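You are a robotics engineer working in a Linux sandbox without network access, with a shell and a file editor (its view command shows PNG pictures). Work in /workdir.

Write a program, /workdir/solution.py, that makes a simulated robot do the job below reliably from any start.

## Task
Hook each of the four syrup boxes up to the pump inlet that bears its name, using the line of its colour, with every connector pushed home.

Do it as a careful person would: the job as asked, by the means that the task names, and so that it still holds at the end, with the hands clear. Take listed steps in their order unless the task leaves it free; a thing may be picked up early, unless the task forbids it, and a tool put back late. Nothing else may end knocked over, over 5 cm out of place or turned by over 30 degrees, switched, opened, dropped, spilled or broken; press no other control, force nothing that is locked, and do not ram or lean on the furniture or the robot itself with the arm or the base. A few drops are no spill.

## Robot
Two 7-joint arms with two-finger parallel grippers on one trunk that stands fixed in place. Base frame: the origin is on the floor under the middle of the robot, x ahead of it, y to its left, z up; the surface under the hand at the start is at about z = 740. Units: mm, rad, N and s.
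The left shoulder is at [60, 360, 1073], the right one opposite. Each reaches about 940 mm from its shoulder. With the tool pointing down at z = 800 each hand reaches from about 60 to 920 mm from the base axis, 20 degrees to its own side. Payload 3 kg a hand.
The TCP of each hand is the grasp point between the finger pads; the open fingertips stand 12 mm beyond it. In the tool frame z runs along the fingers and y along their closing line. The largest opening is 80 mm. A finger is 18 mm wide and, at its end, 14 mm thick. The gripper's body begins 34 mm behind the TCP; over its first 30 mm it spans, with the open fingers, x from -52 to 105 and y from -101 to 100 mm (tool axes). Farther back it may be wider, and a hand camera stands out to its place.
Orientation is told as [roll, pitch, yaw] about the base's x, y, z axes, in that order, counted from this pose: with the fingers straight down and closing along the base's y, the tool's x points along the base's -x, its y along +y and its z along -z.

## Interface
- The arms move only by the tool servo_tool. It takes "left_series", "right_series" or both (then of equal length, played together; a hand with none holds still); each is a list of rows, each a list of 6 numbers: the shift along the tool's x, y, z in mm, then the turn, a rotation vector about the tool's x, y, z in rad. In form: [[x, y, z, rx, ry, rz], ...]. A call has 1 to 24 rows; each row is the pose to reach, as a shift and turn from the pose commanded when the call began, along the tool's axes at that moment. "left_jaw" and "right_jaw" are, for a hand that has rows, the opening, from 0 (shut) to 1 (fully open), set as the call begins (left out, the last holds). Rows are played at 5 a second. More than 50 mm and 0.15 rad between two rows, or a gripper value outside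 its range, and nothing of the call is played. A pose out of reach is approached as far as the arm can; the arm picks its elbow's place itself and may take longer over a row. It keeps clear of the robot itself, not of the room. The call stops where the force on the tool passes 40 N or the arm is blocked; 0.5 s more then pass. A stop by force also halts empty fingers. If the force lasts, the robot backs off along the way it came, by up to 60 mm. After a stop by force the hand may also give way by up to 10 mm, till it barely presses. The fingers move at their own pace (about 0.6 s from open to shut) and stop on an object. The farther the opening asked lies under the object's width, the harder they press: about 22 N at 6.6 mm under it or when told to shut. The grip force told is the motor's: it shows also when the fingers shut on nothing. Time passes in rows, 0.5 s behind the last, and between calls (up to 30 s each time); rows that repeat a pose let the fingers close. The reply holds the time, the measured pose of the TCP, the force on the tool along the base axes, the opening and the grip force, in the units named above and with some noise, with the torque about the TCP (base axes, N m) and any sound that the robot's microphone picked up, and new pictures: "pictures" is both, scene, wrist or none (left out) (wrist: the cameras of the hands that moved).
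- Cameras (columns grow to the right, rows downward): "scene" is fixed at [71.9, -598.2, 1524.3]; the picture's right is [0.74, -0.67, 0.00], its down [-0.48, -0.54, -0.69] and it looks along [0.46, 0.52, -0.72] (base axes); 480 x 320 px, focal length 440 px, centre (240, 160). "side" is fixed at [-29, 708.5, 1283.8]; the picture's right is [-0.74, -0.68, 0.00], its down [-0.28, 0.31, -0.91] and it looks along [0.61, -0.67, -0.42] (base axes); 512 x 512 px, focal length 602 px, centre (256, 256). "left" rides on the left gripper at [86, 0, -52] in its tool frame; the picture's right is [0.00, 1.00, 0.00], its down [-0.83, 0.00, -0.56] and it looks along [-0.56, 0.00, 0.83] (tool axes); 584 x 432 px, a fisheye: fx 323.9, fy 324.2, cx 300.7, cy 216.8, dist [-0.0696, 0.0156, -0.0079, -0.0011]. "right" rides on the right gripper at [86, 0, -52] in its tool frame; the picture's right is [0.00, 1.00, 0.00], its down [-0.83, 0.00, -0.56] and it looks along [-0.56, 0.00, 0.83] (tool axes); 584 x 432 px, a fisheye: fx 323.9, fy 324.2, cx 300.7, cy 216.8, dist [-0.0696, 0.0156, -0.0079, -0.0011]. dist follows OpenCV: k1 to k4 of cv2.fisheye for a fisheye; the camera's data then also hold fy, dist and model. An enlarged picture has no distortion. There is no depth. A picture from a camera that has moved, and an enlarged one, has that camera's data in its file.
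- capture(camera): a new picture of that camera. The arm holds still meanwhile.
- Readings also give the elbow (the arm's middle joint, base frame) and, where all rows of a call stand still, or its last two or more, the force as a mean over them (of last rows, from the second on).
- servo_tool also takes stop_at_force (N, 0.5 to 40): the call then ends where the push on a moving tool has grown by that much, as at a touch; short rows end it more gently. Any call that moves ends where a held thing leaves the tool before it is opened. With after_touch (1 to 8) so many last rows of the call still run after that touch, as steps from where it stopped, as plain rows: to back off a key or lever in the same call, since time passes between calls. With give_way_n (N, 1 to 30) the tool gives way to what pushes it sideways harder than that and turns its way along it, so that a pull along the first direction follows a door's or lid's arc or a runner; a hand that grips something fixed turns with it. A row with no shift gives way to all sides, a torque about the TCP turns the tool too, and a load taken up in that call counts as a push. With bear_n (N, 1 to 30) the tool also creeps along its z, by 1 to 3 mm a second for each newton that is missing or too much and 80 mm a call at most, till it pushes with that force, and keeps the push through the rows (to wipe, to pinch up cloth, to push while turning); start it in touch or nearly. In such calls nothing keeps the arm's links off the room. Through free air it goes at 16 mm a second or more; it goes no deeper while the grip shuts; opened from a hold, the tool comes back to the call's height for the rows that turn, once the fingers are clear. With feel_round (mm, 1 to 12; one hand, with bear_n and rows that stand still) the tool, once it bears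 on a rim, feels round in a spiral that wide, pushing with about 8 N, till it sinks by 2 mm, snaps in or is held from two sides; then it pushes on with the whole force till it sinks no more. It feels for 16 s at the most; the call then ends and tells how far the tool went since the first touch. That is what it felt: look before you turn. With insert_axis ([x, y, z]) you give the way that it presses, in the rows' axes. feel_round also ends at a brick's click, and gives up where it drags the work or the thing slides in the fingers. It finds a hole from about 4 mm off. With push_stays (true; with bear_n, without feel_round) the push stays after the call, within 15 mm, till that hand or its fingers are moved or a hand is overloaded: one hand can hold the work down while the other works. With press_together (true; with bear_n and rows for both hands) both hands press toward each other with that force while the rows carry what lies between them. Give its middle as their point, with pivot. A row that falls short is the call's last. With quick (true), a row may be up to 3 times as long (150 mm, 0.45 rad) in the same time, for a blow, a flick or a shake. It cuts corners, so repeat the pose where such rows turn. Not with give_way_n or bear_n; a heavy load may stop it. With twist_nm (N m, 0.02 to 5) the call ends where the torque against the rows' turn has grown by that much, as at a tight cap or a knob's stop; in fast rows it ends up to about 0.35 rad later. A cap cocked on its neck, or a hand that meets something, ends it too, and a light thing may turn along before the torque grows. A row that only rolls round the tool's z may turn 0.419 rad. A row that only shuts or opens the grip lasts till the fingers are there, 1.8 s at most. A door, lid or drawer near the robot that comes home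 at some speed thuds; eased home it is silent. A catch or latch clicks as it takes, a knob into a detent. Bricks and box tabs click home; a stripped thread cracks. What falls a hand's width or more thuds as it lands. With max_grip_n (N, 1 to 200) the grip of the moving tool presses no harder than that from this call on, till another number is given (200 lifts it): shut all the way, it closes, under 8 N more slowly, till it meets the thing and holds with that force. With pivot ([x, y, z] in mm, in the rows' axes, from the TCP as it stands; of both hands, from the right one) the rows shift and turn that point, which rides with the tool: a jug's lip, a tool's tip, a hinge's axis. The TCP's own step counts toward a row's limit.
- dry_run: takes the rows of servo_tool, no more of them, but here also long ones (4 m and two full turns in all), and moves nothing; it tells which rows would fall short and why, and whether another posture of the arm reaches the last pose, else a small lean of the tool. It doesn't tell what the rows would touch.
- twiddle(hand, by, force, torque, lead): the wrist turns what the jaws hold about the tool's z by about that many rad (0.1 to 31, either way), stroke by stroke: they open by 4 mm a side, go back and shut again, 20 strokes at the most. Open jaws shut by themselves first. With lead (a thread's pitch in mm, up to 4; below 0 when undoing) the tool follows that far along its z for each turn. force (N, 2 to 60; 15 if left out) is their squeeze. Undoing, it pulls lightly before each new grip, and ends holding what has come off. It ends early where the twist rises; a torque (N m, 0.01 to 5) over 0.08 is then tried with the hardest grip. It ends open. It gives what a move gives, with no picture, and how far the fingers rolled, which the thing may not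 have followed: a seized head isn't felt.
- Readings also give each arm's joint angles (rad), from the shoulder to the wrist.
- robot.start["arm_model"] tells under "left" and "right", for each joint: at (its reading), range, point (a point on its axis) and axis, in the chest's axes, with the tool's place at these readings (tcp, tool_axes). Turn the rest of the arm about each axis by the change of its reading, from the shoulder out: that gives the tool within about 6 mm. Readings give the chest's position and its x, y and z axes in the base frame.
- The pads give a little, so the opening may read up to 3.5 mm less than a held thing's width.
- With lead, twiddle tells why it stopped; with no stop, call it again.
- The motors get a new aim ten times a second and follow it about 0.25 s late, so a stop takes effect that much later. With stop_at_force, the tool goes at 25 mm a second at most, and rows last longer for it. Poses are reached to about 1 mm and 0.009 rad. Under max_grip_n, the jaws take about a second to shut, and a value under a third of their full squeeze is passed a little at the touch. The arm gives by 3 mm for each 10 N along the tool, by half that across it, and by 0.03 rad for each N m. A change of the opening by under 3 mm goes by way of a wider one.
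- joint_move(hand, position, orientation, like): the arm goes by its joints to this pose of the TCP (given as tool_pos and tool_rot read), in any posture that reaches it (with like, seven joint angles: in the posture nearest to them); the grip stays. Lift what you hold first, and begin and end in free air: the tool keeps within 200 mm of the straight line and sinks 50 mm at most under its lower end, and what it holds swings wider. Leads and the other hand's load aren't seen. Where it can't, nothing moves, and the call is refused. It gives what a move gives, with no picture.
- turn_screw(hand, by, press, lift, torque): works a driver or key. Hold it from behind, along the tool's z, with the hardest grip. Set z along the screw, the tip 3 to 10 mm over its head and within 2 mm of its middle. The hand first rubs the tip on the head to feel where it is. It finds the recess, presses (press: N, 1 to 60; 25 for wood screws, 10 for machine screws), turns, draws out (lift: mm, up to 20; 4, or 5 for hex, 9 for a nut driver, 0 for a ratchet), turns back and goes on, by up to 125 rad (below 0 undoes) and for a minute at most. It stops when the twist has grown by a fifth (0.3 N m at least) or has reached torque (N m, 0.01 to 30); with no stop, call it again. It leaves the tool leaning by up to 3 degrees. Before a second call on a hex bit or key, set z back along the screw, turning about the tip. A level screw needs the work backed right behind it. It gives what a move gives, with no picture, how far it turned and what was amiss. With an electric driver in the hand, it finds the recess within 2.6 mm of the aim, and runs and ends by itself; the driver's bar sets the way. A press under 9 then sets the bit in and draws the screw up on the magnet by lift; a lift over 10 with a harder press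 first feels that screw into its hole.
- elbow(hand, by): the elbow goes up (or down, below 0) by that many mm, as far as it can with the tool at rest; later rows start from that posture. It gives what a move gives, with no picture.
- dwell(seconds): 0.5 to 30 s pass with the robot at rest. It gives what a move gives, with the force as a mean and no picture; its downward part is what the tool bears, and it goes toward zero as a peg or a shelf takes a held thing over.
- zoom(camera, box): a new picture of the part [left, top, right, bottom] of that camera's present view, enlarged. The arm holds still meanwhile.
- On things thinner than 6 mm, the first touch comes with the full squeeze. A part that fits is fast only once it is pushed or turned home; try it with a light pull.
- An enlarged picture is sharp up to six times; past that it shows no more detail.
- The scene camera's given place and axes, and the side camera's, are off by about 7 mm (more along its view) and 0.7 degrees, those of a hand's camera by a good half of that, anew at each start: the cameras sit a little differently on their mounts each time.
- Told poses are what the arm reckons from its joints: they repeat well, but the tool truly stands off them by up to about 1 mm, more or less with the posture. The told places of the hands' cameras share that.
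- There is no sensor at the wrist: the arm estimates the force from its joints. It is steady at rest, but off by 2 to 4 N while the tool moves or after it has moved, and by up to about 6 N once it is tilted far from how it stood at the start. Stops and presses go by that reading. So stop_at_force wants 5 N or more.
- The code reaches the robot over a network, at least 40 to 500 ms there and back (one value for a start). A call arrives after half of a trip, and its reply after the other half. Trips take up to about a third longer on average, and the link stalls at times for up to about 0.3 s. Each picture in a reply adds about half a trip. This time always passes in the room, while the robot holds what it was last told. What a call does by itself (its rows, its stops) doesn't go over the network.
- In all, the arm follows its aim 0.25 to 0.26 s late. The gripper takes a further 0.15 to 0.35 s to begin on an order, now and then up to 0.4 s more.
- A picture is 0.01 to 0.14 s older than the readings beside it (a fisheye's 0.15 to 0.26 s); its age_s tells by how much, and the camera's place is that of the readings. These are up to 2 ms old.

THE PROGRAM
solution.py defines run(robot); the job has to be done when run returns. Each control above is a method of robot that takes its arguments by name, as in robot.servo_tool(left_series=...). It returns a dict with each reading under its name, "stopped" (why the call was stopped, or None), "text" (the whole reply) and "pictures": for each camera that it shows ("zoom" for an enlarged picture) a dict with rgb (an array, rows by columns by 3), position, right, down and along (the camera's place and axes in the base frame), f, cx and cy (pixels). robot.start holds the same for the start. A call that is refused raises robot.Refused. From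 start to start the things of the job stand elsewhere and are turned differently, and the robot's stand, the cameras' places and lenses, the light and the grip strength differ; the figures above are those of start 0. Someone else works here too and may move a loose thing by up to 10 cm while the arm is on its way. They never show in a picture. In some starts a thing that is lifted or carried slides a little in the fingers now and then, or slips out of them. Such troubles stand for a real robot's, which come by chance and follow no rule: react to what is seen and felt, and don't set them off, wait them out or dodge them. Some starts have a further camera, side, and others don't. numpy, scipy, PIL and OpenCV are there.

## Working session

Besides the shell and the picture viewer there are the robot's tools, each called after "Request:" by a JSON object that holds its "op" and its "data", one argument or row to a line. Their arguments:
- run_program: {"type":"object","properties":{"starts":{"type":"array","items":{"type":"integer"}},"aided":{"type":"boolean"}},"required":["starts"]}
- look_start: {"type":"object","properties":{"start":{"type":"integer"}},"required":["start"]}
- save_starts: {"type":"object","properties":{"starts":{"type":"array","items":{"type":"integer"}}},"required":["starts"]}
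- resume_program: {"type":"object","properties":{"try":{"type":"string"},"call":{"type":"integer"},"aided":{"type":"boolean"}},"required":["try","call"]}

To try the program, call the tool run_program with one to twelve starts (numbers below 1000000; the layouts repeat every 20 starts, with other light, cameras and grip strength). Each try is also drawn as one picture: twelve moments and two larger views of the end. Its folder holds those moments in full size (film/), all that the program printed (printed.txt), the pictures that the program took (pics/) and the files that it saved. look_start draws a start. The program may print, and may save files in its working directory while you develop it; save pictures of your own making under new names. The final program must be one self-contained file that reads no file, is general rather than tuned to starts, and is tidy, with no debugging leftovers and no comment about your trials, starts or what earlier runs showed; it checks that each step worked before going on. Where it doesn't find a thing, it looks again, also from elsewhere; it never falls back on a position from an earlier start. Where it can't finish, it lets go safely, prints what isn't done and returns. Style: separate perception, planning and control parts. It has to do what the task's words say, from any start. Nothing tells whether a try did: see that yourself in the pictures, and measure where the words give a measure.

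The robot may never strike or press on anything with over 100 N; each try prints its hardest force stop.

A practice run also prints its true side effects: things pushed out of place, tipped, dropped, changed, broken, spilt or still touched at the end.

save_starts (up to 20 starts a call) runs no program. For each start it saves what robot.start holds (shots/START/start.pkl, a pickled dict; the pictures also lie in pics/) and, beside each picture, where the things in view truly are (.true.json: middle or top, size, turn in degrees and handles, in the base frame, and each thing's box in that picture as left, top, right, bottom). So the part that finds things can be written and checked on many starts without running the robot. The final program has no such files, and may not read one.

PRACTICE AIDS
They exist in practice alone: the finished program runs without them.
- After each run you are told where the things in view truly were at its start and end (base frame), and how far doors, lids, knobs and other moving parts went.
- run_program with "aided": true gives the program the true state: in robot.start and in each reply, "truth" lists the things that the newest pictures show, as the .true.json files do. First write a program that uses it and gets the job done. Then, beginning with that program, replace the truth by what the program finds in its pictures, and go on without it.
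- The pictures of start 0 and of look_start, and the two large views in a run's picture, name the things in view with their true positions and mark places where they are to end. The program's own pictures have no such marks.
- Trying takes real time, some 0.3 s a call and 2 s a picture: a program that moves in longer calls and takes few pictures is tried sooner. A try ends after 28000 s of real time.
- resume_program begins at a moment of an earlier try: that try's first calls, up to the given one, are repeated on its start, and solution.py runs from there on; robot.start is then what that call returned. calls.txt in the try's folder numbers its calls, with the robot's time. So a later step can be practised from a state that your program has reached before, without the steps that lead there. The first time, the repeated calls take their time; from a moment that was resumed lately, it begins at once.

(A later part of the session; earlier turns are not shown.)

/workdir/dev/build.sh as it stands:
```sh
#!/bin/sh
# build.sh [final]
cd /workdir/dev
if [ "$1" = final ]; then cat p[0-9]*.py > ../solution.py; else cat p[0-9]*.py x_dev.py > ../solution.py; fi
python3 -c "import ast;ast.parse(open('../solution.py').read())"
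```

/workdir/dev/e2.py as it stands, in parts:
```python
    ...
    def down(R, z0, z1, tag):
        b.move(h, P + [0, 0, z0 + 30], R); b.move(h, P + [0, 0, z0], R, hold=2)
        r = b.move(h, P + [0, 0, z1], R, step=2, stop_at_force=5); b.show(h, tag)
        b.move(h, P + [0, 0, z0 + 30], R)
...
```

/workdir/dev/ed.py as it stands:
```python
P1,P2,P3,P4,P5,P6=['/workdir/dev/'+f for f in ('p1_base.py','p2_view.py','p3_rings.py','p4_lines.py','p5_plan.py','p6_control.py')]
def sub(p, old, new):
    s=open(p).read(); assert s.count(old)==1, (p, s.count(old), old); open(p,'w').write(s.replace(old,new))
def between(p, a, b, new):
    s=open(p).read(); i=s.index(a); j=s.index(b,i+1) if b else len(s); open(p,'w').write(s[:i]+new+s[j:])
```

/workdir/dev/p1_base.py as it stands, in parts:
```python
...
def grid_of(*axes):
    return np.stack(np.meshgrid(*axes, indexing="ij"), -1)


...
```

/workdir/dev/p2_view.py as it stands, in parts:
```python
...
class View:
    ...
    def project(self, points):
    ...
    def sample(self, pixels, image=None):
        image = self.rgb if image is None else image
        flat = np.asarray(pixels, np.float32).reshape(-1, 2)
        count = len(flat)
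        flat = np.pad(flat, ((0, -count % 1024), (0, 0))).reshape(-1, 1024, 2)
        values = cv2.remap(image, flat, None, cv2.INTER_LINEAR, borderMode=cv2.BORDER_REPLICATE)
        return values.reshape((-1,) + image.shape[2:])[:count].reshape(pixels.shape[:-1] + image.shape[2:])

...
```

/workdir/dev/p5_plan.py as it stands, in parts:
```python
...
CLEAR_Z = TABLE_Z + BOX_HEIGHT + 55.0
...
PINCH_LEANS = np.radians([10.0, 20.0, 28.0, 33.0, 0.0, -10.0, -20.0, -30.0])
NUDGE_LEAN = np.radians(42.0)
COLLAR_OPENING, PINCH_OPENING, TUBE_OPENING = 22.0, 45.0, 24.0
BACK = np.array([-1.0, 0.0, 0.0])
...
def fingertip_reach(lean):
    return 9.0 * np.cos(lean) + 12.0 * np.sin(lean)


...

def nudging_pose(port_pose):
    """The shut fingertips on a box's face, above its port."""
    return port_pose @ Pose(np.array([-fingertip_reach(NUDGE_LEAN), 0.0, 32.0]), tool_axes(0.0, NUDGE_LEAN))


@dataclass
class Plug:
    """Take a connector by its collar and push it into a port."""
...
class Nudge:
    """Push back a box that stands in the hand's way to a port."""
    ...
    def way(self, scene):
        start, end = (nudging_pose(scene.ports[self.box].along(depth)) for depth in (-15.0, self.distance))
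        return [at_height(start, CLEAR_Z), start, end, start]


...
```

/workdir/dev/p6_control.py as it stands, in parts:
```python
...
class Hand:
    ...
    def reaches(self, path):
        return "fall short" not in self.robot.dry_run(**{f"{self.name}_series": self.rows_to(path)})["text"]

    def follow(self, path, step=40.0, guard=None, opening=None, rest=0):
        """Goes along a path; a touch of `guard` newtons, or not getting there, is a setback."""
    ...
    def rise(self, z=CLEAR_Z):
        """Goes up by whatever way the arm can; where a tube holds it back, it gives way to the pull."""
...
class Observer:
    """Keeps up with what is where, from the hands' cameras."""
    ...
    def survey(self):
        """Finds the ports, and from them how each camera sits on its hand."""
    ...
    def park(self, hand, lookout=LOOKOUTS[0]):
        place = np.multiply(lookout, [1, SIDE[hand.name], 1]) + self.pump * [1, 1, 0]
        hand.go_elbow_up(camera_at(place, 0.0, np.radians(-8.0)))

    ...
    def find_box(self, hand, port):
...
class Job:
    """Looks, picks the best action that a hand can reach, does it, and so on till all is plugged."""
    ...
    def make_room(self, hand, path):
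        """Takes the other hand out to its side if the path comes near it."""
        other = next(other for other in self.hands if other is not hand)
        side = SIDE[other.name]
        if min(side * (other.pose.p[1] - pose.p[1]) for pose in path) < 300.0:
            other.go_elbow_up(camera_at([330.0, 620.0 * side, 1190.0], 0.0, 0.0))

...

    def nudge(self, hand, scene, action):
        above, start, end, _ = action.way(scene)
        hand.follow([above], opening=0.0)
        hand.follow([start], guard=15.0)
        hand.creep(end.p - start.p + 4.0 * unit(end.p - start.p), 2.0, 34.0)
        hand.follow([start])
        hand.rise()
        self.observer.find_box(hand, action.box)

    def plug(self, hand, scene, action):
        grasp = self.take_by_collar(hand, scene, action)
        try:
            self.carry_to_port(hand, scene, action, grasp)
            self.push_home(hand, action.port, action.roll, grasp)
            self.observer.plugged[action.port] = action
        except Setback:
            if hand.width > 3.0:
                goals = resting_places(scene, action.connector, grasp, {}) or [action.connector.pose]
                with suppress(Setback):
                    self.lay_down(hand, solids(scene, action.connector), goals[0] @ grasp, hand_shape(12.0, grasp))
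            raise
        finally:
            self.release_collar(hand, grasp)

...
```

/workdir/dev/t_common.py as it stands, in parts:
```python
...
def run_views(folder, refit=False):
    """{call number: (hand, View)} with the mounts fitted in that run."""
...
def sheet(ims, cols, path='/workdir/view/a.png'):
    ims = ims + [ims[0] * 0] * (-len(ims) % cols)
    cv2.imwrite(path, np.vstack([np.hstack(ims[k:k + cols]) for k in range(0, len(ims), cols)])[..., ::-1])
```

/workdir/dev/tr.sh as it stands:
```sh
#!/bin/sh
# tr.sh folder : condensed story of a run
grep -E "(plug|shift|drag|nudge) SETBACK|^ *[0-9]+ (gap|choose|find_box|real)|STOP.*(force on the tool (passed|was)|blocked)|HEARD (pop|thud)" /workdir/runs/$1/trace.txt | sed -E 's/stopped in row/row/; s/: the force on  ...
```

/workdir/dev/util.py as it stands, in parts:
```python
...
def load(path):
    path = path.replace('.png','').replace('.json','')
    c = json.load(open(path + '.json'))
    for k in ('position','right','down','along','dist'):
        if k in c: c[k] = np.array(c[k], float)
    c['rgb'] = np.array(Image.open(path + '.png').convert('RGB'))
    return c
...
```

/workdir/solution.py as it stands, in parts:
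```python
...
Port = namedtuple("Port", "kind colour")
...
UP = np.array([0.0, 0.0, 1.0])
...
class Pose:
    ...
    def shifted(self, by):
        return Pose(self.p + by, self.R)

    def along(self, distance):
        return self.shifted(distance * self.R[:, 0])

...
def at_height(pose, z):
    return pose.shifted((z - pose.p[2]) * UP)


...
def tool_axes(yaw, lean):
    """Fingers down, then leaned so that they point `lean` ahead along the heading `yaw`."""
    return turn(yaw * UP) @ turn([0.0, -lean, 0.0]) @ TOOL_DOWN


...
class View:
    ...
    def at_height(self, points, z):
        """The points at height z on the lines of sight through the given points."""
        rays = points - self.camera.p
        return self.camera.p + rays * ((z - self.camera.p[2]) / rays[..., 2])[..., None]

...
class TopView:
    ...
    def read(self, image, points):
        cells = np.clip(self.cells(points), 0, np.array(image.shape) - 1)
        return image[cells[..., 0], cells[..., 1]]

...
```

```bash
cd /workdir && ls shots/17 shots/17/pics runs | head -90 && python3 - <<'E'
import json
t=json.load(open('shots/17/pics/000_scene.true.json'))
for x in (t if isinstance(t,list) else t.get('things',t)): print(x)
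E
```

```text
runs:
002_start0
003_start0
004_start0
005_start0
006_start0
006_start17
006_start4
006_start8
007_start0
008_start0
009_start0
009_start1
009_start14
009_start17
009_start2
009_start3
009_start5
009_start9
010_start0
010_start11
011_start11
012_start11
013_start0
013_start11
013_start2
013_start8
014_start4
015_start20
015_start21
015_start22
015_start24
015_start31
015_start37
016_start17

shots/17:
pics
start.pkl

shots/17/pics:
000_left.json
000_left.png
000_left.true.json
000_right.json
000_right.png
000_right.true.json
000_scene.json
000_scene.png
000_scene.true.json
000_side.json
000_side.png
000_side.true.json
{'name': 'orange syrup line', 'centre': [268.0, 107.0, 744.0], 'corners': [[254.0, 375.0, 751.0], [278.0, -161.0, 751.0], [278.0, -161.0, 751.0], [254.0, 375.0, 751.0]], 'top_z': 751.0, 'box': [248, 144, 344, 265]}
{'name': 'orange connector', 'centre': [253.0, 402.0, 751.0], 'size': [22.0, 22.0, 58.0], 'yaw': 3.0, 'tilt': 90, 'foot_top_z': [740.0, 762.0], 'box': [231, 263, 250, 285]}
{'name': 'orange connector', 'centre': [280.0, -188.0, 751.0], 'size': [22.0, 22.0, 58.0], 'yaw': -177.0, 'tilt': 90, 'foot_top_z': [740.0, 762.0], 'box': [341, 136, 351, 147]}
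{'name': 'red syrup line', 'centre': [338.0, -19.0, 744.0], 'corners': [[331.0, 249.0, 751.0], [342.0, -287.0, 751.0], [342.0, -287.0, 751.0], [331.0, 249.0, 751.0]], 'top_z': 751.0, 'box': [253, 121, 342, 214]}
{'name': 'red connector', 'centre': [330.0, 276.0, 751.0], 'size': [22.0, 22.0, 58.0], 'yaw': 1.0, 'tilt': 90, 'foot_top_z': [740.0, 762.0], 'box': [238, 213, 254, 230]}
{'name': 'red connector', 'centre': [342.0, -314.0, 751.0], 'size': [22.0, 22.0, 58.0], 'yaw': -179.0, 'tilt': 90, 'foot_top_z': [740.0, 762.0], 'box': [340, 113, 349, 123]}
{'name': 'brown syrup line', 'centre': [376.0, 62.0, 744.0], 'corners': [[366.0, 330.0, 751.0], [382.0, -206.0, 751.0], [382.0, -206.0, 751.0], [366.0, 330.0, 751.0]], 'top_z': 751.0, 'box': [220, 127, 320, 228]}
{'name': 'brown connector', 'centre': [366.0, 357.0, 751.0], 'size': [22.0, 22.0, 58.0], 'yaw': 2.0, 'tilt': 90, 'foot_top_z': [740.0, 762.0], 'box': [204, 226, 222, 245]}
{'name': 'brown connector', 'centre': [382.0, -233.0, 751.0], 'size': [22.0, 22.0, 58.0], 'yaw': -178.0, 'tilt': 90, 'foot_top_z': [740.0, 762.0], 'box': [318, 119, 328, 129]}
{'name': 'green syrup line', 'centre': [485.0, 143.0, 744.0], 'corners': [[478.0, 408.0, 751.0], [487.0, -124.0, 751.0], [487.0, -124.0, 751.0], [478.0, 408.0, 751.0]], 'top_z': 751.0, 'box': [163, 127, 279, 227]}
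{'name': 'green connector', 'centre': [483.0, 435.0, 751.0], 'size': [22.0, 22.0, 58.0], 'yaw': -9.0, 'tilt': 90, 'foot_top_z': [740.0, 762.0], 'box': [141, 225, 164, 241]}
{'name': 'green connector', 'centre': [487.0, -151.0, 751.0], 'size': [22.0, 22.0, 58.0], 'yaw': 180.0, 'tilt': 90, 'foot_top_z': [740.0, 762.0], 'box': [277, 120, 289, 129]}
{'name': 'cola syrup box', 'centre': [610.0, 475.0, 835.0], 'size': [110.0, 170.0, 190.0], 'yaw': -76.0, 'tilt': 0, 'foot_top_z': [740.0, 930.0], 'box': [36, 139, 147, 248]}
{'name': 'lime syrup box', 'centre': [584.0, 293.0, 837.0], 'size': [110.0, 170.0, 190.0], 'yaw': -102.0, 'tilt': 2, 'foot_top_z': [740.0, 935.0], 'box': [120, 109, 202, 212]}
{'name': 'orange syrup box', 'centre': [604.0, -126.0, 835.0], 'size': [110.0, 170.0, 190.0], 'yaw': -89.0, 'tilt': 0, 'foot_top_z': [740.0, 930.0], 'box': [220, 56, 284, 134]}
{'name': 'tea syrup box', 'centre': [555.0, -275.0, 835.0], 'size': [110.0, 170.0, 190.0], 'yaw': -91.0, 'tilt': 0, 'foot_top_z': [740.0, 930.0], 'box': [259, 46, 320, 120]}
```

```bash
cd /workdir && cat dev/t38.py | head -40; sh dev/tr.sh 015_start37 | head -70
```

```text
exec(open('/workdir/dev/t_common.py').read())
def ports_of(f):
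    L = open(f'/workdir/runs/{f}/trace.txt').read()
    l = next(l for l in L.split('\n') if ' ports ' in l)
    return {Port(k, c): level_pose([float(x), float(y), 790], np.radians(float(a))) for k, c, x, y, a in re.findall(r'(\w+):(\w+) P\((\S+) (\S+) \S+ y(\S+) ', l)}
PAL = np.array([[0,200,0],[120,60,20],[255,0,0],[255,170,0],[235,235,235]], np.uint8)
def tops_of(f, V, calls):
    ports = ports_of(f); pump = blocks_of(ports)[-1].face.p
    xs, ys = pump[0] + np.arange(-380.0, 100.0), pump[1] + np.arange(-370.0, 370.0)
    return {V[c][0]: TopView(V[c][1], xs, ys + 300*SIDE[V[c][0]], blocks_of(ports)) for c in calls}
def show(top):
    rgb = top.view.sample(top.view.project(top.points)).astype(np.uint8)
    return np.vstack([rgb[::-1, ::-1][60:420], PAL[top.colours][::-1, ::-1][60:420]])
if __name__ == '__main__':
    f = sys.argv[1]; V = run_views(f); calls = [int(a) for a in sys.argv[2:]]
    tops = tops_of(f, V, calls)
    for h, t in tops.items():
        for c in COLOURS: print(h, c, [(round(s,2), g.pose.p[:2].round().tolist(), round(np.degrees(g.pose.yaw))) for s, g in t.connectors(c) if s > 0.8])
    sheet([show(t) for t in tops.values()], 2)
 33 choose  -> [left Plug(pump:brown brown P(366 354 y90)) lean-23 0.00)]
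 60 gap  -> 0.93
 70 choose  -> [right Plug(pump:red red P(343 -314 y-87)) lean-27 0.00)]
 96 gap  -> 0.76
104 choose  -> [right Shift(pump:green green P(488 -148 y-90)) pinch-100,-33 P(376 -162 y-108))]
118 shift SETBACK the right hand was row 4 (right hand)
128 find_box box:green P(503 311 y-11) -> P(503 307 y-11)
132 choose  -> [right Plug(pump:green green P(402 -144 y-99)) lean-15 0.00)]
161 gap  -> 1.31
168 find_box box:green P(503 307 y-11) -> P(504 295 y-7)
172 choose  -> [left Shift(pump:orange orange P(252 401 y93)) pinch90,30 P(350 415 y75))]
193 choose  -> [left Shift(pump:orange orange P(353 413 y75)) pinch90,10 P(395 427 y68))]
214 choose  -> [left Plug(pump:orange orange P(397 426 y66)) lean-27 0.00)]
240 gap  -> 1.33
246 choose  -> [right Plug(box:orange orange P(265 -120 y-72)) lean-23 -0.35)]
271 gap  -> 1.06
277 choose  -> [right Shift(box:brown brown P(398 -316 y-66)) pinch-90,-10 P(384 -246 y-60))]
299 choose  -> [right Plug(box:brown brown P(387 -252 y-30)) lean-23 -0.44)]
325 gap  -> 1.58
331 choose  -> [left Shift(box:red red P(343 261 y54)) pinch90,10 P(371 219 y43))]
353 choose  -> [left Shift(box:green green P(479 418 y87)) pinch90,-10 P(395 446 y101))]
375 find_box box:green P(504 295 y-7) -> P(501 337 y-21)
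379 choose  -> [left Shift(box:green green P(403 445 y123)) pinch90,-10 P(347 417 y134))]
406 find_box box:green P(501 337 y-21) -> P(506 343 790 y-22)
411 choose  -> [None None]
422 find_box box:green P(506 343 790 y-22) -> P(500 342 790 y-23)
427 find_box box:brown P(470 -273 y-1) -> P(470 -273 y-1)
431 choose  -> [left Shift(box:green green P(351 418 y141)) pinch90,10 P(323 418 y144))]
446 shift SETBACK the left hand was row 2 (left hand)
453 choose  -> [left Plug(box:red red P(371 218 y30)) lean-23 -0.44)]
481 plug SETBACK the left hand has no way to go
487 choose  -> [left Plug(box:red red P(385 174 y12)) lean-27 -0.52)]
516 plug SETBACK the left hand has no way to go
522 choose  -> [left Plug(box:red red P(415 242 y21)) lean-23 -0.44)]
549 gap  -> -0.33
555 choose  -> [left Plug(box:green green P(346 419 y141)) lean-19 -0.09)]
576 plug SETBACK the left hand was row 2 (left hand)
583 find_box box:green P(500 342 790 y-23) -> P(495 365 y-30)
593 choose  -> [left Shift(box:green green P(304 407 y153)) pinch90,20 P(318 393 y154))]
620 choose  -> [left Shift(box:green green P(302 401 y156)) pinch90,30 P(316 415 y152))]
655 choose  -> [None None]
663 find_box box:green P(495 365 y-30) -> P(496 364 y-30)
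668 find_box box:brown P(470 -273 y-1) -> P(470 -273 y-1)
673 find_box box:red P(525 454 789 y14) -> P(527 453 789 y14)
702 choose  -> [None None]
728 choose  -> [None None]
736 find_box box:green P(496 364 y-30) -> P(495 364 y-30)
741 find_box box:brown P(470 -273 y-1) -> P(469 -273 y-1)
746 find_box box:red P(527 453 789 y14) -> P(526 454 y15)
751 find_box box:orange P(519 -127 790 y1) -> P(518 -127 790 y0)
754 choose  -> [None None]
758 real 2252 s, cpu 62 s
```

```bash
cd /workdir && ls runs/016_start17 runs/016_start17/pics | head -40 && grep -n -E "nudge|fell|stop|STOP" runs/016_start17/trace.txt | cut -c1-220 | head -20
```

```text
runs/016_start17:
calls.txt
film
film.png
log.pkl
pics
printed.txt
solution.py
trace.txt

runs/016_start17/pics:
000_left.json
000_left.png
000_right.json
000_right.png
000_scene.json
000_scene.png
000_side.json
000_side.png
007_left.json
007_left.png
010_left.json
010_left.png
012_left.json
012_left.png
015_left.json
015_left.png
023_right.json
023_right.png
025_right.json
025_right.png
028_right.json
028_right.png
030_right.json
030_right.png
041_left.json
041_left.png
042_right.json
042_right.png
044_left.json
14: 14   servo l t21 n2 {'stop_at_force': 12.0} p [ 367.1   67.8 1045.8] r [  0.  -11.9  44.8] F [ 0.6  0.5 -0.3] w 80.2  
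27: 26   servo r t46 n2 {'stop_at_force': 12.0} p [ 366.1  -66.9 1044.7] r [  0.1 -11.8 -44.9] F [-2.7  0.4 -0.1] w 80.2  
43: 38   servo l t70 n5 {'stop_at_force': 15.0} p [473.4 317.2 920.6] r [  0.3 -41.1 -11.9] F [-3.2  1.1 -0.9] w 0.0  
44: 38 nudge SETBACK the left hand fell short
46: 40   servo l t74 n2 {'stop_at_force': 12.0} p [473.8 317.1 985.3] r [ -0.2 -40.7 -11.5] F [-1.5  0.8 -0.9] w 0.0  
48: 42   servo l t77 n2 {'stop_at_force': 12.0} p [ 473.7  317.8 1044.2] r [ -0.3 -41.  -11.6] F [-2.8  0.3 -1.3] w 0.0  
54: 48   servo l t88 n5 {'stop_at_force': 15.0} p [472.8 316.1 927.7] r [ -0.2 -41.8 -11.5] F [-1.5 -0.9 -1. ] w 0.0  
55: 48 nudge SETBACK the left hand fell short
57: 50   servo l t91 n2 {'stop_at_force': 12.0} p [472.4 316.2 985.6] r [ -0.2 -41.9 -11.5] F [-1.8 -1.1 -1.5] w 0.0  
59: 52   servo l t94 n2 {'stop_at_force': 12.0} p [ 473.3  316.5 1045. ] r [ -0.3 -41.8 -11.4] F [-1.6 -0.4 -1.6] w 0.0  
66: 59   servo l t116 n5 {'stop_at_force': 12.0} p [453.5   3.  914.6] r [ -0.2 -31.5   0.2] F [-1.7  0.2 -1.9] w 79.4  
69: 62   servo l t122 n4 {'stop_at_force': 12.0} p [ 454.3    3.9 1044.9] r [-15.8 -42.9   9.7] F [-3.4  0.3 -1.1] w 79.4  
73: 66   servo l t137 n7 {'stop_at_force': 12.0} p [358.2 284.1 960.5] r [ -0.2 -20.2  -9.1] F [-1.6  0.1 -1.1] w 79.4  
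76: 69   servo l t141 n3 {'stop_at_force': 12.0} p [ 358.3  284.6 1045.1] r [ -2.  -36.9  -8.3] F [-2.   0.5 -1.5] w 79.4  
```

View /workdir/shots/17/pics/000_left.png

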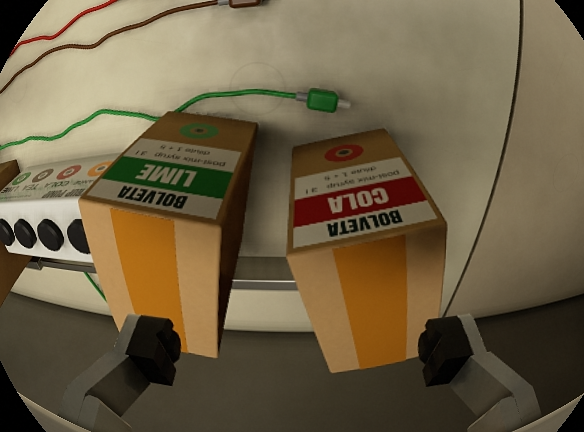

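```bash
cd /workdir && python3 - <<'E'
import pickle
s,L,m=pickle.load(open('runs/016_start17/log.pkl','rb'))
for i in range(34,40):
    n,kw,rep=L[i]
    print(i,n,{k:v for k,v in kw.items() if 'series' not in k}); 
    for k,v in kw.items():
        if 'series' in k: print([[round(x,2) for x in r] for r in v])
    print(rep['text'][:900]); print()
E
```

```text
34 capture {'camera': 'left'}
taken

35 dry_run {}
[[-155.41, -65.49, 120.13, 0.06, -0.87, 0.2], [-178.97, -65.17, 281.42, 0.06, -0.87, 0.2], [-208.04, -71.22, 277.19, 0.06, -0.87, 0.2], [-178.97, -65.17, 281.42, 0.06, -0.87, 0.2]]
every row is in reach

36 servo_tool {'left_jaw': 0.0}
[[-17.27, -7.28, 13.35, 0.01, -0.1, 0.02], [-34.54, -14.55, 26.7, 0.01, -0.19, 0.04], [-51.8, -21.83, 40.04, 0.02, -0.29, 0.07], [-69.07, -29.11, 53.39, 0.03, -0.39, 0.09], [-86.34, -36.38, 66.74, 0.03, -0.49, 0.11], [-103.61, -43.66, 80.09, 0.04, -0.58, 0.13], [-120.88, -50.94, 93.44, 0.05, -0.68, 0.16], [-138.15, -58.21, 106.79, 0.05, -0.78, 0.18], [-155.41, -65.49, 120.13, 0.06, -0.87, 0.2]]
time: 66.7
left_tool_pos: [473.8, 317.0, 985.3]
left_tool_rot: [-0.007, -0.731, -0.195]
left_contact_force: [-2.4, 1.1, -0.6]
left_torque: [-0.42, 0.01, 0.1]
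left_grip_width: 0.0
left_grasp_force: 20.0
left_joint angles: [0.574, -0.349, -0.428, 3.028, 0.269, -0.311, -0.372]
left_elbow: [46.9, 409.0, 1396.2]
right_tool_pos: [337.3, -216.7, 1127.0]
right_tool_rot: [0.003, 0.134, 0.0]
right_contact_force: [-1.2, 1.4, -1.5]
right_torque: [0.13, -0.19, 0.11]
right_grip_width: 80.2
right_grasp_force: 0.0
right_joint angles: [0.122, -0.733, 0.253, 2.545, 0.213, 1.445, 0.262]
right_elbow: [-93.0, -357.9, 1361.2]
left joints allow a turn about the tool's z of: [4.538, -3.316]
chest position: [-0.1, 0.1, 1073.0]
chest axes: [[1.0, -0.0001, 0.0001], [0.0001, 1.0, -0.0001], [-0.0001, 0.0001, 1.0]]

37 servo_tool {'stop_at_force': 15.0}
[[21.84, 0.13, 24.28, -0.0, -0.0, 0.0], [43.68, 0.27, 48.57, -0.0, -0.0, 0.0], [65.51, 0.4, 72.85, -0.0, -0.0, 0.0], [87.35, 0.54, 97.14, -0.0, -0.0, 0.0], [109.19, 0.67, 121.42, -0.0, -0.0, 0.01]]
time: 70.4
left_tool_pos: [473.4, 317.2, 920.6]
left_tool_rot: [0.005, -0.717, -0.208]
left_contact_force: [-3.2, 1.1, -0.9]
left_torque: [-0.34, 0.01, 0.1]
left_grip_width: 0.0
left_grasp_force: 20.0
left_joint angles: [1.606, -0.141, -1.538, 3.014, 0.042, -0.578, -0.232]
left_elbow: [144.0, 399.2, 1385.9]
left hand out of reach, approached as far as the arm can: row 3 (row 3: joint 4, 6 at its end (1 is at the shoulder); short by 33.0 mm and 0.017 rad)
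right_tool_pos: [337.5, -216.6, 1126.9]
right_tool_rot: [0.003, 0.136, 0.0]
right_contact_force: [0.0, 1.1, -1.5]
right_torque: [0.02, -0.24, -0.01]
right_grip_width: 80.2
right_grasp_force: 0.1
right_joint angles: [0.122, -0.731, 0.253, 2.545, 0.213, 1.445, 0.262]
right_elbow: [-93.0, -357.7, 1362.0]
left joints allow a turn about the tool's z of: [3.665, -2.443]
chest position: [0.1, 0.0, 1073.0]
chest axes: [[1.0, -0.0001, 0.0], [0.00

38 dry_run {}
[[-42.32, 0.24, -48.54, 0.0, 0.0, 0.0]]
every row is in reach

39 servo_tool {'stop_at_force': 12.0}
[[-21.16, 0.12, -24.27, 0.0, 0.0, 0.0], [-42.32, 0.24, -48.54, 0.0, 0.0, 0.0]]
time: 74.0
left_tool_pos: [473.8, 317.1, 985.3]
left_tool_rot: [-0.004, -0.71, -0.2]
left_contact_force: [-1.5, 0.8, -0.9]
left_torque: [-0.37, 0.05, 0.02]
left_grip_width: 0.0
left_grasp_force: 19.9
left_joint angles: [0.78, -0.375, -0.508, 2.976, 0.73, -0.3, -0.749]
left_elbow: [54.0, 423.0, 1392.9]
right_tool_pos: [337.4, -216.7, 1126.9]
right_tool_rot: [0.003, 0.136, 0.0]
right_contact_force: [0.3, 1.3, -1.0]
right_torque: [0.11, -0.12, 0.12]
right_grip_width: 80.2
right_grasp_force: 0.0
right_joint angles: [0.122, -0.731, 0.253, 2.545, 0.213, 1.445, 0.262]
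right_elbow: [-93.0, -357.7, 1362.0]
left joints allow a turn about the tool's z of: [4.538, -3.316]
chest position: [-0.0, -0.1, 1073.0]
chest axes: [[1.0, 0.0, 0.0001], [0.0, 1.0, 0.0001], [-0.0001, -0.0001, 1.0]]
```

```bash
cd /workdir/dev && cat ed.py && python3 - <<'E'
exec(open('ed.py').read())
P='p5_plan.py'
sub(P,"NUDGE_LEAN = np.radians(42.0)\n","NUDGE_LEAN = np.radians(25.0)\n")
between(P,"def nudging_pose(port_pose):","@dataclass\nclass Plug:",'''def nudging_way(port_pose, distance):
    """Shut fingertips high on a box's face tip it a little, slide it back on its far edge and let it down."""
    touch = port_pose @ Pose(np.array([-fingertip_reach(NUDGE_LEAN), 0.0, 108.0]), tool_axes(0.0, NUDGE_LEAN))
    inward = port_pose.R[:, 0]
    steps = [(-15.0, 0.0), (2.0, 0.0), (14.0, 11.0), (14.0 + distance, 11.0), (distance, -2.0), (distance - 15.0, -2.0)]
    way = [touch.shifted(depth * inward + rise * UP) for depth, rise in steps]
    return [at_height(way[0], CLEAR_Z)] + way


''')
sub(P,'''        start, end = (nudging_pose(scene.ports[self.box].along(depth)) for depth in (-15.0, self.distance))
        return [at_height(start, CLEAR_Z), start, end, start]
''','''        return nudging_way(scene.ports[self.box], self.distance)
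''')
P='p6_control.py'
between(P,"    def nudge(self, hand, scene, action):","    def plug(self, hand, scene, action):",'''    def nudge(self, hand, scene, action):
        above, start, *push = action.way(scene)
        hand.follow([above], opening=0.0)
        hand.follow([start], guard=12.0)
        try:
            hand.follow(push, step=4.0, guard=36.0)
        finally:
            hand.rise()
            self.observer.find_box(hand, action.box)

''')
E
grep -n "^def nudging_way" -A12 p5_plan.py | head -16; grep -n "def nudge" -B2 -A16 p6_control.py
cat > x17.py <<'E'


def _exp(robot):
    job = Job(robot); ob = job.observer; L, R = job.hands
    def boxes():
        rep = robot.capture(camera='left'); print([(t['name'][:4], t['centre'], t['yaw'], t.get('tilt')) for t in rep['truth'] if 'lime' in t['name']])
    ob.survey(); print(ob.propped)
    box = Port('box', 'green')
    scene = ob.scene(Observer.LOOKOUTS[0]); boxes()
    for d in (20.0, 15.0):
        scene.ports = dict(ob.ports)
        act = Nudge(box, None, box, d); path = act.way(scene)
        for hand in job.hands:
            job.make_room(hand, path)
            if hand.reaches(path):
                try: job.nudge(hand, scene, act)
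                except Setback as e: print(e)
                hand.rise(); ob.park(hand); break
        for hand in job.hands: ob.park(hand)
        boxes()
        ob.survey(); print(ob.propped)
        if not ob.propped: break
_run = _exp
E
./build.sh && cat x17.py >> ../solution.py
```

```text
P1,P2,P3,P4,P5,P6=['/workdir/dev/'+f for f in ('p1_base.py','p2_view.py','p3_rings.py','p4_lines.py','p5_plan.py','p6_control.py')]
def sub(p, old, new):
    s=open(p).read(); assert s.count(old)==1, (p, s.count(old), old); open(p,'w').write(s.replace(old,new))
def between(p, a, b, new):
    s=open(p).read(); i=s.index(a); j=s.index(b,i+1) if b else len(s); open(p,'w').write(s[:i]+new+s[j:])
178:def nudging_way(port_pose, distance):
179-    """Shut fingertips high on a box's face tip it a little, slide it back on its far edge and let it down."""
180-    touch = port_pose @ Pose(np.array([-fingertip_reach(NUDGE_LEAN), 0.0, 108.0]), tool_axes(0.0, NUDGE_LEAN))
181-    inward = port_pose.R[:, 0]
182-    steps = [(-15.0, 0.0), (2.0, 0.0), (14.0, 11.0), (14.0 + distance, 11.0), (distance, -2.0), (distance - 15.0, -2.0)]
183-    way = [touch.shifted(depth * inward + rise * UP) for depth, rise in steps]
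184-    return [at_height(way[0], CLEAR_Z)] + way
185-
186-
187-@dataclass
188-class Plug:
189-    """Take a connector by its collar and push it into a port."""
190-    port: Port
421-            hand.grip(TUBE_OPENING)
422-
423:    def nudge(self, hand, scene, action):
424-        above, start, *push = action.way(scene)
425-        hand.follow([above], opening=0.0)
426-        hand.follow([start], guard=12.0)
427-        try:
428-            hand.follow(push, step=4.0, guard=36.0)
429-        finally:
430-            hand.rise()
431-            self.observer.find_box(hand, action.box)
432-
433-    def plug(self, hand, scene, action):
434-        grasp = self.take_by_collar(hand, scene, action)
435-        try:
436-            self.carry_to_port(hand, scene, action, grasp)
437-            self.push_home(hand, action.port, action.roll, grasp)
438-            self.observer.plugged[action.port] = action
439-        except Setback:
```

Request:
{"op": "run_program", "data": {
  "starts": [17],
  "aided": true
}}

```text
start 17: the program ran to its end; ended at 227 s after 121 calls; force stops 1, the hardest at 43 N; side effects: none; picture: runs/017_start17/film.png
truly, at the start (base frame, mm): orange syrup line middle [268.0, 107.0, 744.0]; orange connector middle [253.0, 402.0, 751.0], turned 3.0 degrees; orange connector middle [280.0, -188.0, 751.0], turned -177.0 degrees; red syrup line middle [338.0, -19.0, 744.0]; red connector middle [330.0, 276.0, 751.0], turned 1.0 degrees; red connector middle [342.0, -314.0, 751.0], turned -179.0 degrees; brown syrup line middle [376.0, 62.0, 744.0]; brown connector middle [366.0, 357.0, 751.0], turned 2.0 degrees; brown connector middle [382.0, -233.0, 751.0], turned -178.0 degrees; green syrup line middle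 [485.0, 143.0, 744.0]; green connector middle [483.0, 435.0, 751.0], turned -9.0 degrees; green connector middle [487.0, -151.0, 751.0], turned 180.0 degrees; cola syrup box middle [610.0, 475.0, 835.0], turned -76.0 degrees; lime syrup box middle [584.0, 293.0, 837.0], turned -102.0 degrees; orange syrup box middle [604.0, -126.0, 835.0], turned -89.0 degrees; tea syrup box middle [555.0, -275.0, 835.0], turned -91.0 degrees
truly, at the end (base frame, mm): orange syrup line middle [268.0, 107.0, 744.0]; orange connector middle [253.0, 402.0, 751.0], turned 3.0 degrees; orange connector middle [280.0, -188.0, 751.0], turned -177.0 degrees; red syrup line middle [338.0, -19.0, 744.0]; red connector middle [330.0, 276.0, 751.0], turned 1.0 degrees; red connector middle [342.0, -314.0, 751.0], turned -179.0 degrees; brown syrup line middle [376.0, 62.0, 744.0]; brown connector middle [366.0, 357.0, 751.0], turned 2.0 degrees; brown connector middle [382.0, -233.0, 751.0], turned -178.0 degrees; green syrup line middle [499.0, 137.0, 744.0]; green connector middle [483.0, 428.0, 751.0], turned 11.0 degrees; green connector middle [487.0, -157.0, 751.0], turned -180.0 degrees; tea syrup box middle [555.0, -275.0, 835.0], turned -91.0 degrees; lime syrup box middle [614.0, 284.0, 837.0], turned -102.0 degrees; cola syrup box middle [610.0, 475.0, 835.0], turned -76.0 degrees; orange syrup box middle [604.0, -126.0, 835.0], turned -89.0 degrees
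[Port(kind='box', colour='green')]
[('lime', [584.0, 293.0, 837.0], -102.0, 2)]
the left hand was held up on its way
[('lime', [613.0, 286.0, 837.0], -103.0, 2)]
[Port(kind='box', colour='green')]
the left hand was held up on its way
[('lime', [614.0, 284.0, 837.0], -102.0, 2)]
[Port(kind='box', colour='green')]
```

```bash
cd /workdir && grep -n -E "stop_at_force': 36|nudge|find_box" -B1 -A1 runs/017_start17/trace.txt | cut -c1-260 | head -40; ls runs/017_start17/pics | grep png | tr '\n' ' '
```

```text
43- 38   servo l t70 n3 {'stop_at_force': 12.0} p [474.1 317.8 897.8] r [  0.  -25.2 -12. ] F [-2.6  0.7 -0.2] w 0.0  
44: 39   servo l t74 n20 {'stop_at_force': 36.0} p [518.9 307.7 904.7] r [  0.  -24.5 -11.9] F [-6.5  1.4 -3.4] w 0.0  STOP stopped in row 18 (left hand): the force on the tool changed by as much as was asked; the commanded pose now l
45- 40   dry left every row is in reach
--
48- 43   capture {'camera': 'left'} 
49: 43 find_box box:green P(502.4 311.3 790.0 y-12.0 p0.0 r0) -> P(533.8 304.4 790.0 y-12.8 p0.0 r0)
50: 43 nudge SETBACK the left hand was held up on its way
51- 44   dry left every row is in reach
--
90- 79   servo l t153 n3 {'stop_at_force': 12.0} p [505.5 310.3 897.5] r [ -0.1 -25.2 -12.9] F [-2.1  0.3 -0.5] w 0.0  
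91: 80   servo l t156 n20 {'stop_at_force': 36.0} p [518.6 302.9 900.8] r [ -0.7 -23.2 -12.7] F [-4.9  2.2 -1.6] w 1.5  STOP stopped in row 11 (left hand): the force on the tool passed its limit at 43 N (the readings are from after the
92- 81   dry left every row is in reach
--
97- 86   capture {'camera': 'left'} 
98: 86 find_box box:green P(531.9 304.3 790.0 y-13.0 p0.0 r0) -> P(533.4 300.3 790.0 y-12.2 p0.0 r0)
99: 86 nudge SETBACK the left hand was held up on its way
100- 87   dry left every row is in reach
000_left.png 000_right.png 000_scene.png 000_side.png 007_left.png 010_left.png 012_left.png 015_left.png 023_right.png 025_right.png 028_right.png 030_right.png 041_left.png 042_right.png 044_left.png 054_left.png 061_left.png 069_left.png 071_left.png 074_left.png 076_left.png 084_right.png 086_right.png 088_right.png 091_right.png 108_left.png 116_left.png 123_left.png 126_left.png 128_left.png 130_left.png 137_right.png 140_right.png 142_right.png 144_right.png 
```

View /workdir/runs/017_start17/film.png

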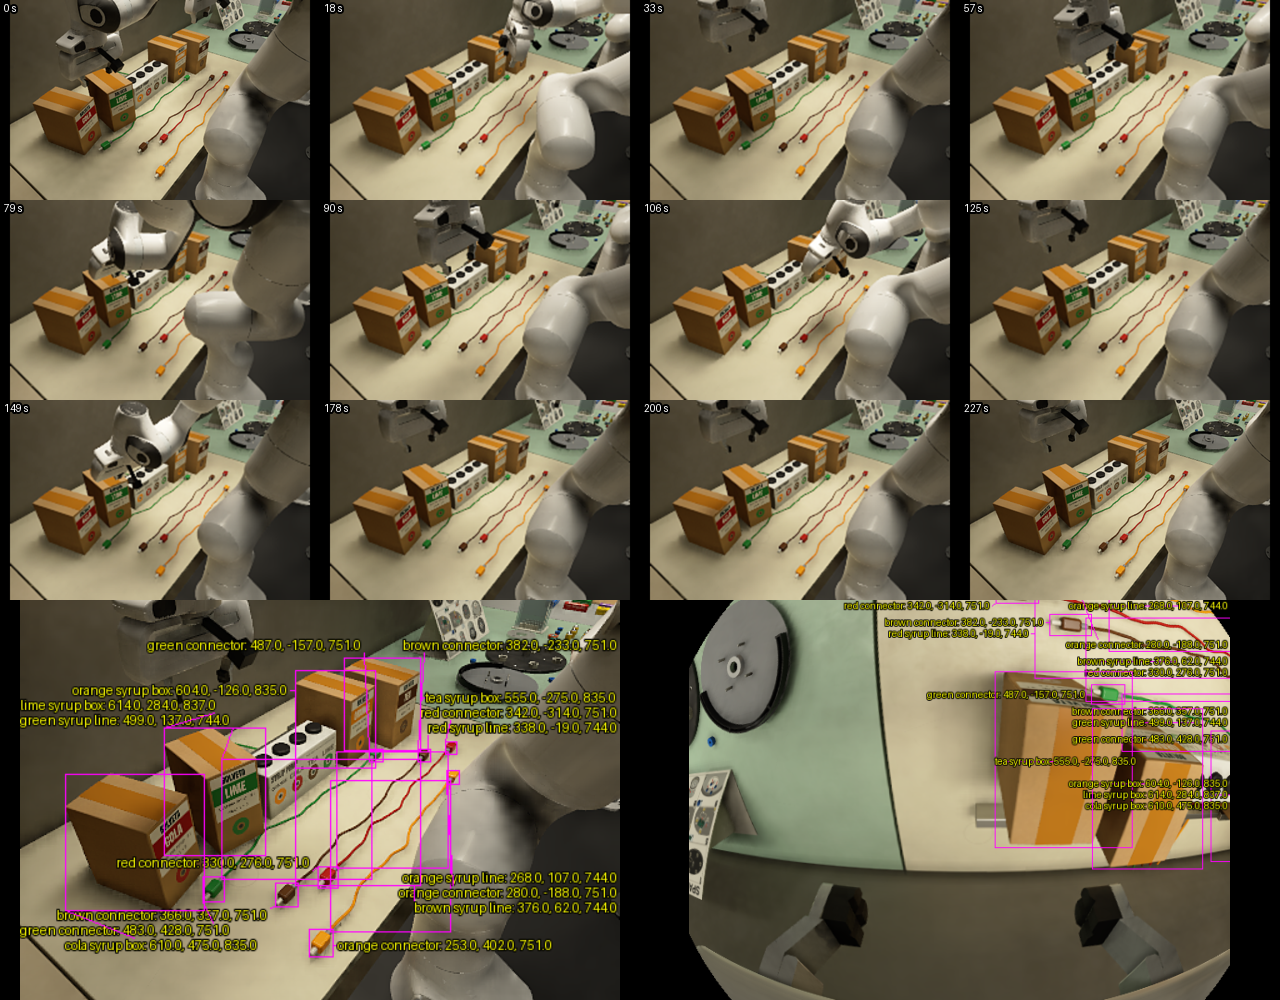

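```bash
cd /workdir && sed -n 1,60p dev/t_common.py && cat > dev/t43.py <<'E'
exec(open('/workdir/dev/t_common.py').read())
f=sys.argv[1]; V=run_views(f); print(sorted((k,v[0]) for k,v in V.items()))
ims=[]
for c in map(int,sys.argv[2:]):
    v=V[c][1]
    pts=grid_of(np.arange(420,580,0.4),np.arange(170,370,0.4),743.5)[:,:,0]
    ims.append(v.sample(v.project(pts)).astype(np.uint8)[::-1,::-1])
sheet(ims,3)
E
python3 dev/t43.py 017_start17 
```

```text
import pickle, glob, time, sys, json, re
src = ''.join(open(f).read() for f in sorted(glob.glob('/workdir/dev/p[0-9]*.py')))
exec(compile(src, 'all', 'exec'), globals())
import util
np.set_printoptions(precision=2, suppress=True, linewidth=170)
def tool_of(rep, h): return Pose(np.array(rep[h + '_tool_pos'], float), Rotation.from_euler('xyz', rep[h + '_tool_rot']).as_matrix() @ TOOL_DOWN)
def true_ports(s):
    out = {}
    for t in util.truth(s):
        if 'box' in t['name']:
            y = np.radians(t['yaw'] + 90); out[t['name'].split()[0]] = (np.array(t['centre']) - 85 * heading(y), np.degrees(y))
    return out
def survey_views(s, run='006'):
    st = pickle.load(open(f'/workdir/shots/{s}/start.pkl', 'rb'))
    rel = {h: View(st['pictures'][h], tool_of(st, h)).told.inverse() @ tool_of(st, h) for h in HANDS}
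    out = []
    for h, rep, pic in pickle.load(open(f'/workdir/runs/{run}_start{s}/log.pkl', 'rb')):
        if pic.get('model') == 'fisheye': tool = View(pic, Pose(np.zeros(3), np.eye(3))).told @ rel[h]
        out.append((h, View(pic, tool)))
    return out
def run_views(folder, refit=False):
    """{call number: (hand, View)} with the mounts fitted in that run."""
    from PIL import Image
    folder = '/workdir/runs/' + folder
    data = pickle.load(open(folder + '/log.pkl', 'rb')); start, log = data[:2]
    cal = data[2] if len(data) > 2 else None
    files = sorted((f for f in glob.glob(folder + '/pics/*.png') if not f.split('/')[-1].startswith('000')), key=lambda f: int(f.split('/')[-1].split('_')[0]))
    out, rd, k = {}, dict(start), 0
    for i, (n, kw, rep) in enumerate(log):
        rd.update(rep)
        for cam, pic in rep.get('pictures', {}).items():
            h = kw.get('camera', cam)
            pic = dict(pic, rgb=np.array(Image.open(files[k]).convert('RGB'))); k += 1
            if h in HANDS: out[i + 1] = (h, View(pic, tool_of(rd, h), *(cal[h] if cal else ())))
    if refit:
        for h in HANDS:
            vs = [View(v.picture, v.tool, np.zeros(6), v.white) for k, (hh, v) in sorted(out.items())[:8] if hh == h]
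            m = fit_mount(vs, sum((sight_ports(v) for v in vs), []))
            for hh, v in out.values():
                if hh == h: v.camera = v.mounted(m)
    return out
def overlay(view, poses, path=None, scale=1):
    im = cv2.resize(view.rgb.astype(np.uint8), None, fx=scale, fy=scale).copy()
    for pose, col in poses:
        pts, nrm = outline_of(view, pose)
        for u, v in (outline_pixels(view, pose, pts, nrm) + 0.5) * scale - 0.5: cv2.circle(im, (int(round(u)), int(round(v))), 1, col, -1)
    if path: cv2.imwrite(path, im[..., ::-1])
    return im
def folder_views(folder, s):
    """[(file number, hand, kind, View)] from a run's pics alone; mounts fitted from its first 8 pictures."""
    st = pickle.load(open(f'/workdir/shots/{s % 20}/start.pkl', 'rb'))
    rel = {h: View(st['pictures'][h], tool_of(st, h)).told.inverse() @ tool_of(st, h) for h in HANDS}
    files = sorted((f for f in glob.glob(f'/workdir/runs/{folder}/pics/*.png') if not f.split('/')[-1].startswith('000')), key=lambda f: int(f.split('/')[-1].split('_')[0]))
    out = []; last = {}
    for f in files:
        n, kind = f.split('/')[-1][:-4].split('_'); pic = util.load(f)
        if kind in HANDS: h = kind
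        else: h = min(last, key=lambda k: np.linalg.norm(last[k] - pic['position'])) if min(np.linalg.norm(last[k] - pic['position']) for k in last) < 2 else h
        if kind in HANDS: last[h] = pic['position']
        out.append((int(n), h, kind, View(pic, View(pic, Pose(np.zeros(3), np.eye(3))).told @ rel[h])))
[(6, 'left'), (8, 'left'), (10, 'left'), (12, 'left'), (18, 'right'), (20, 'right'), (22, 'right'), (24, 'right'), (33, 'left'), (34, 'right'), (35, 'left'), (43, 'left'), (48, 'left'), (54, 'left'), (56, 'left'), (58, 'left'), (60, 'left'), (66, 'right'), (68, 'right'), (70, 'right'), (72, 'right'), (86, 'left'), (93, 'left'), (99, 'left'), (101, 'left'), (103, 'left'), (105, 'left'), (111, 'right'), (113, 'right'), (115, 'right'), (117, 'right')]Traceback (most recent call last):
  File "/workdir/dev/t43.py", line 8, in <module>
    sheet(ims,3)
    ~~~~~^^^^^^^
  File "<string>", line 82, in sheet
IndexError: list index out of range
```

```bash
cd /workdir && python3 dev/t43.py 017_start17 6 10 12 54 58 60 >/dev/null
```

```text
(no output)
```

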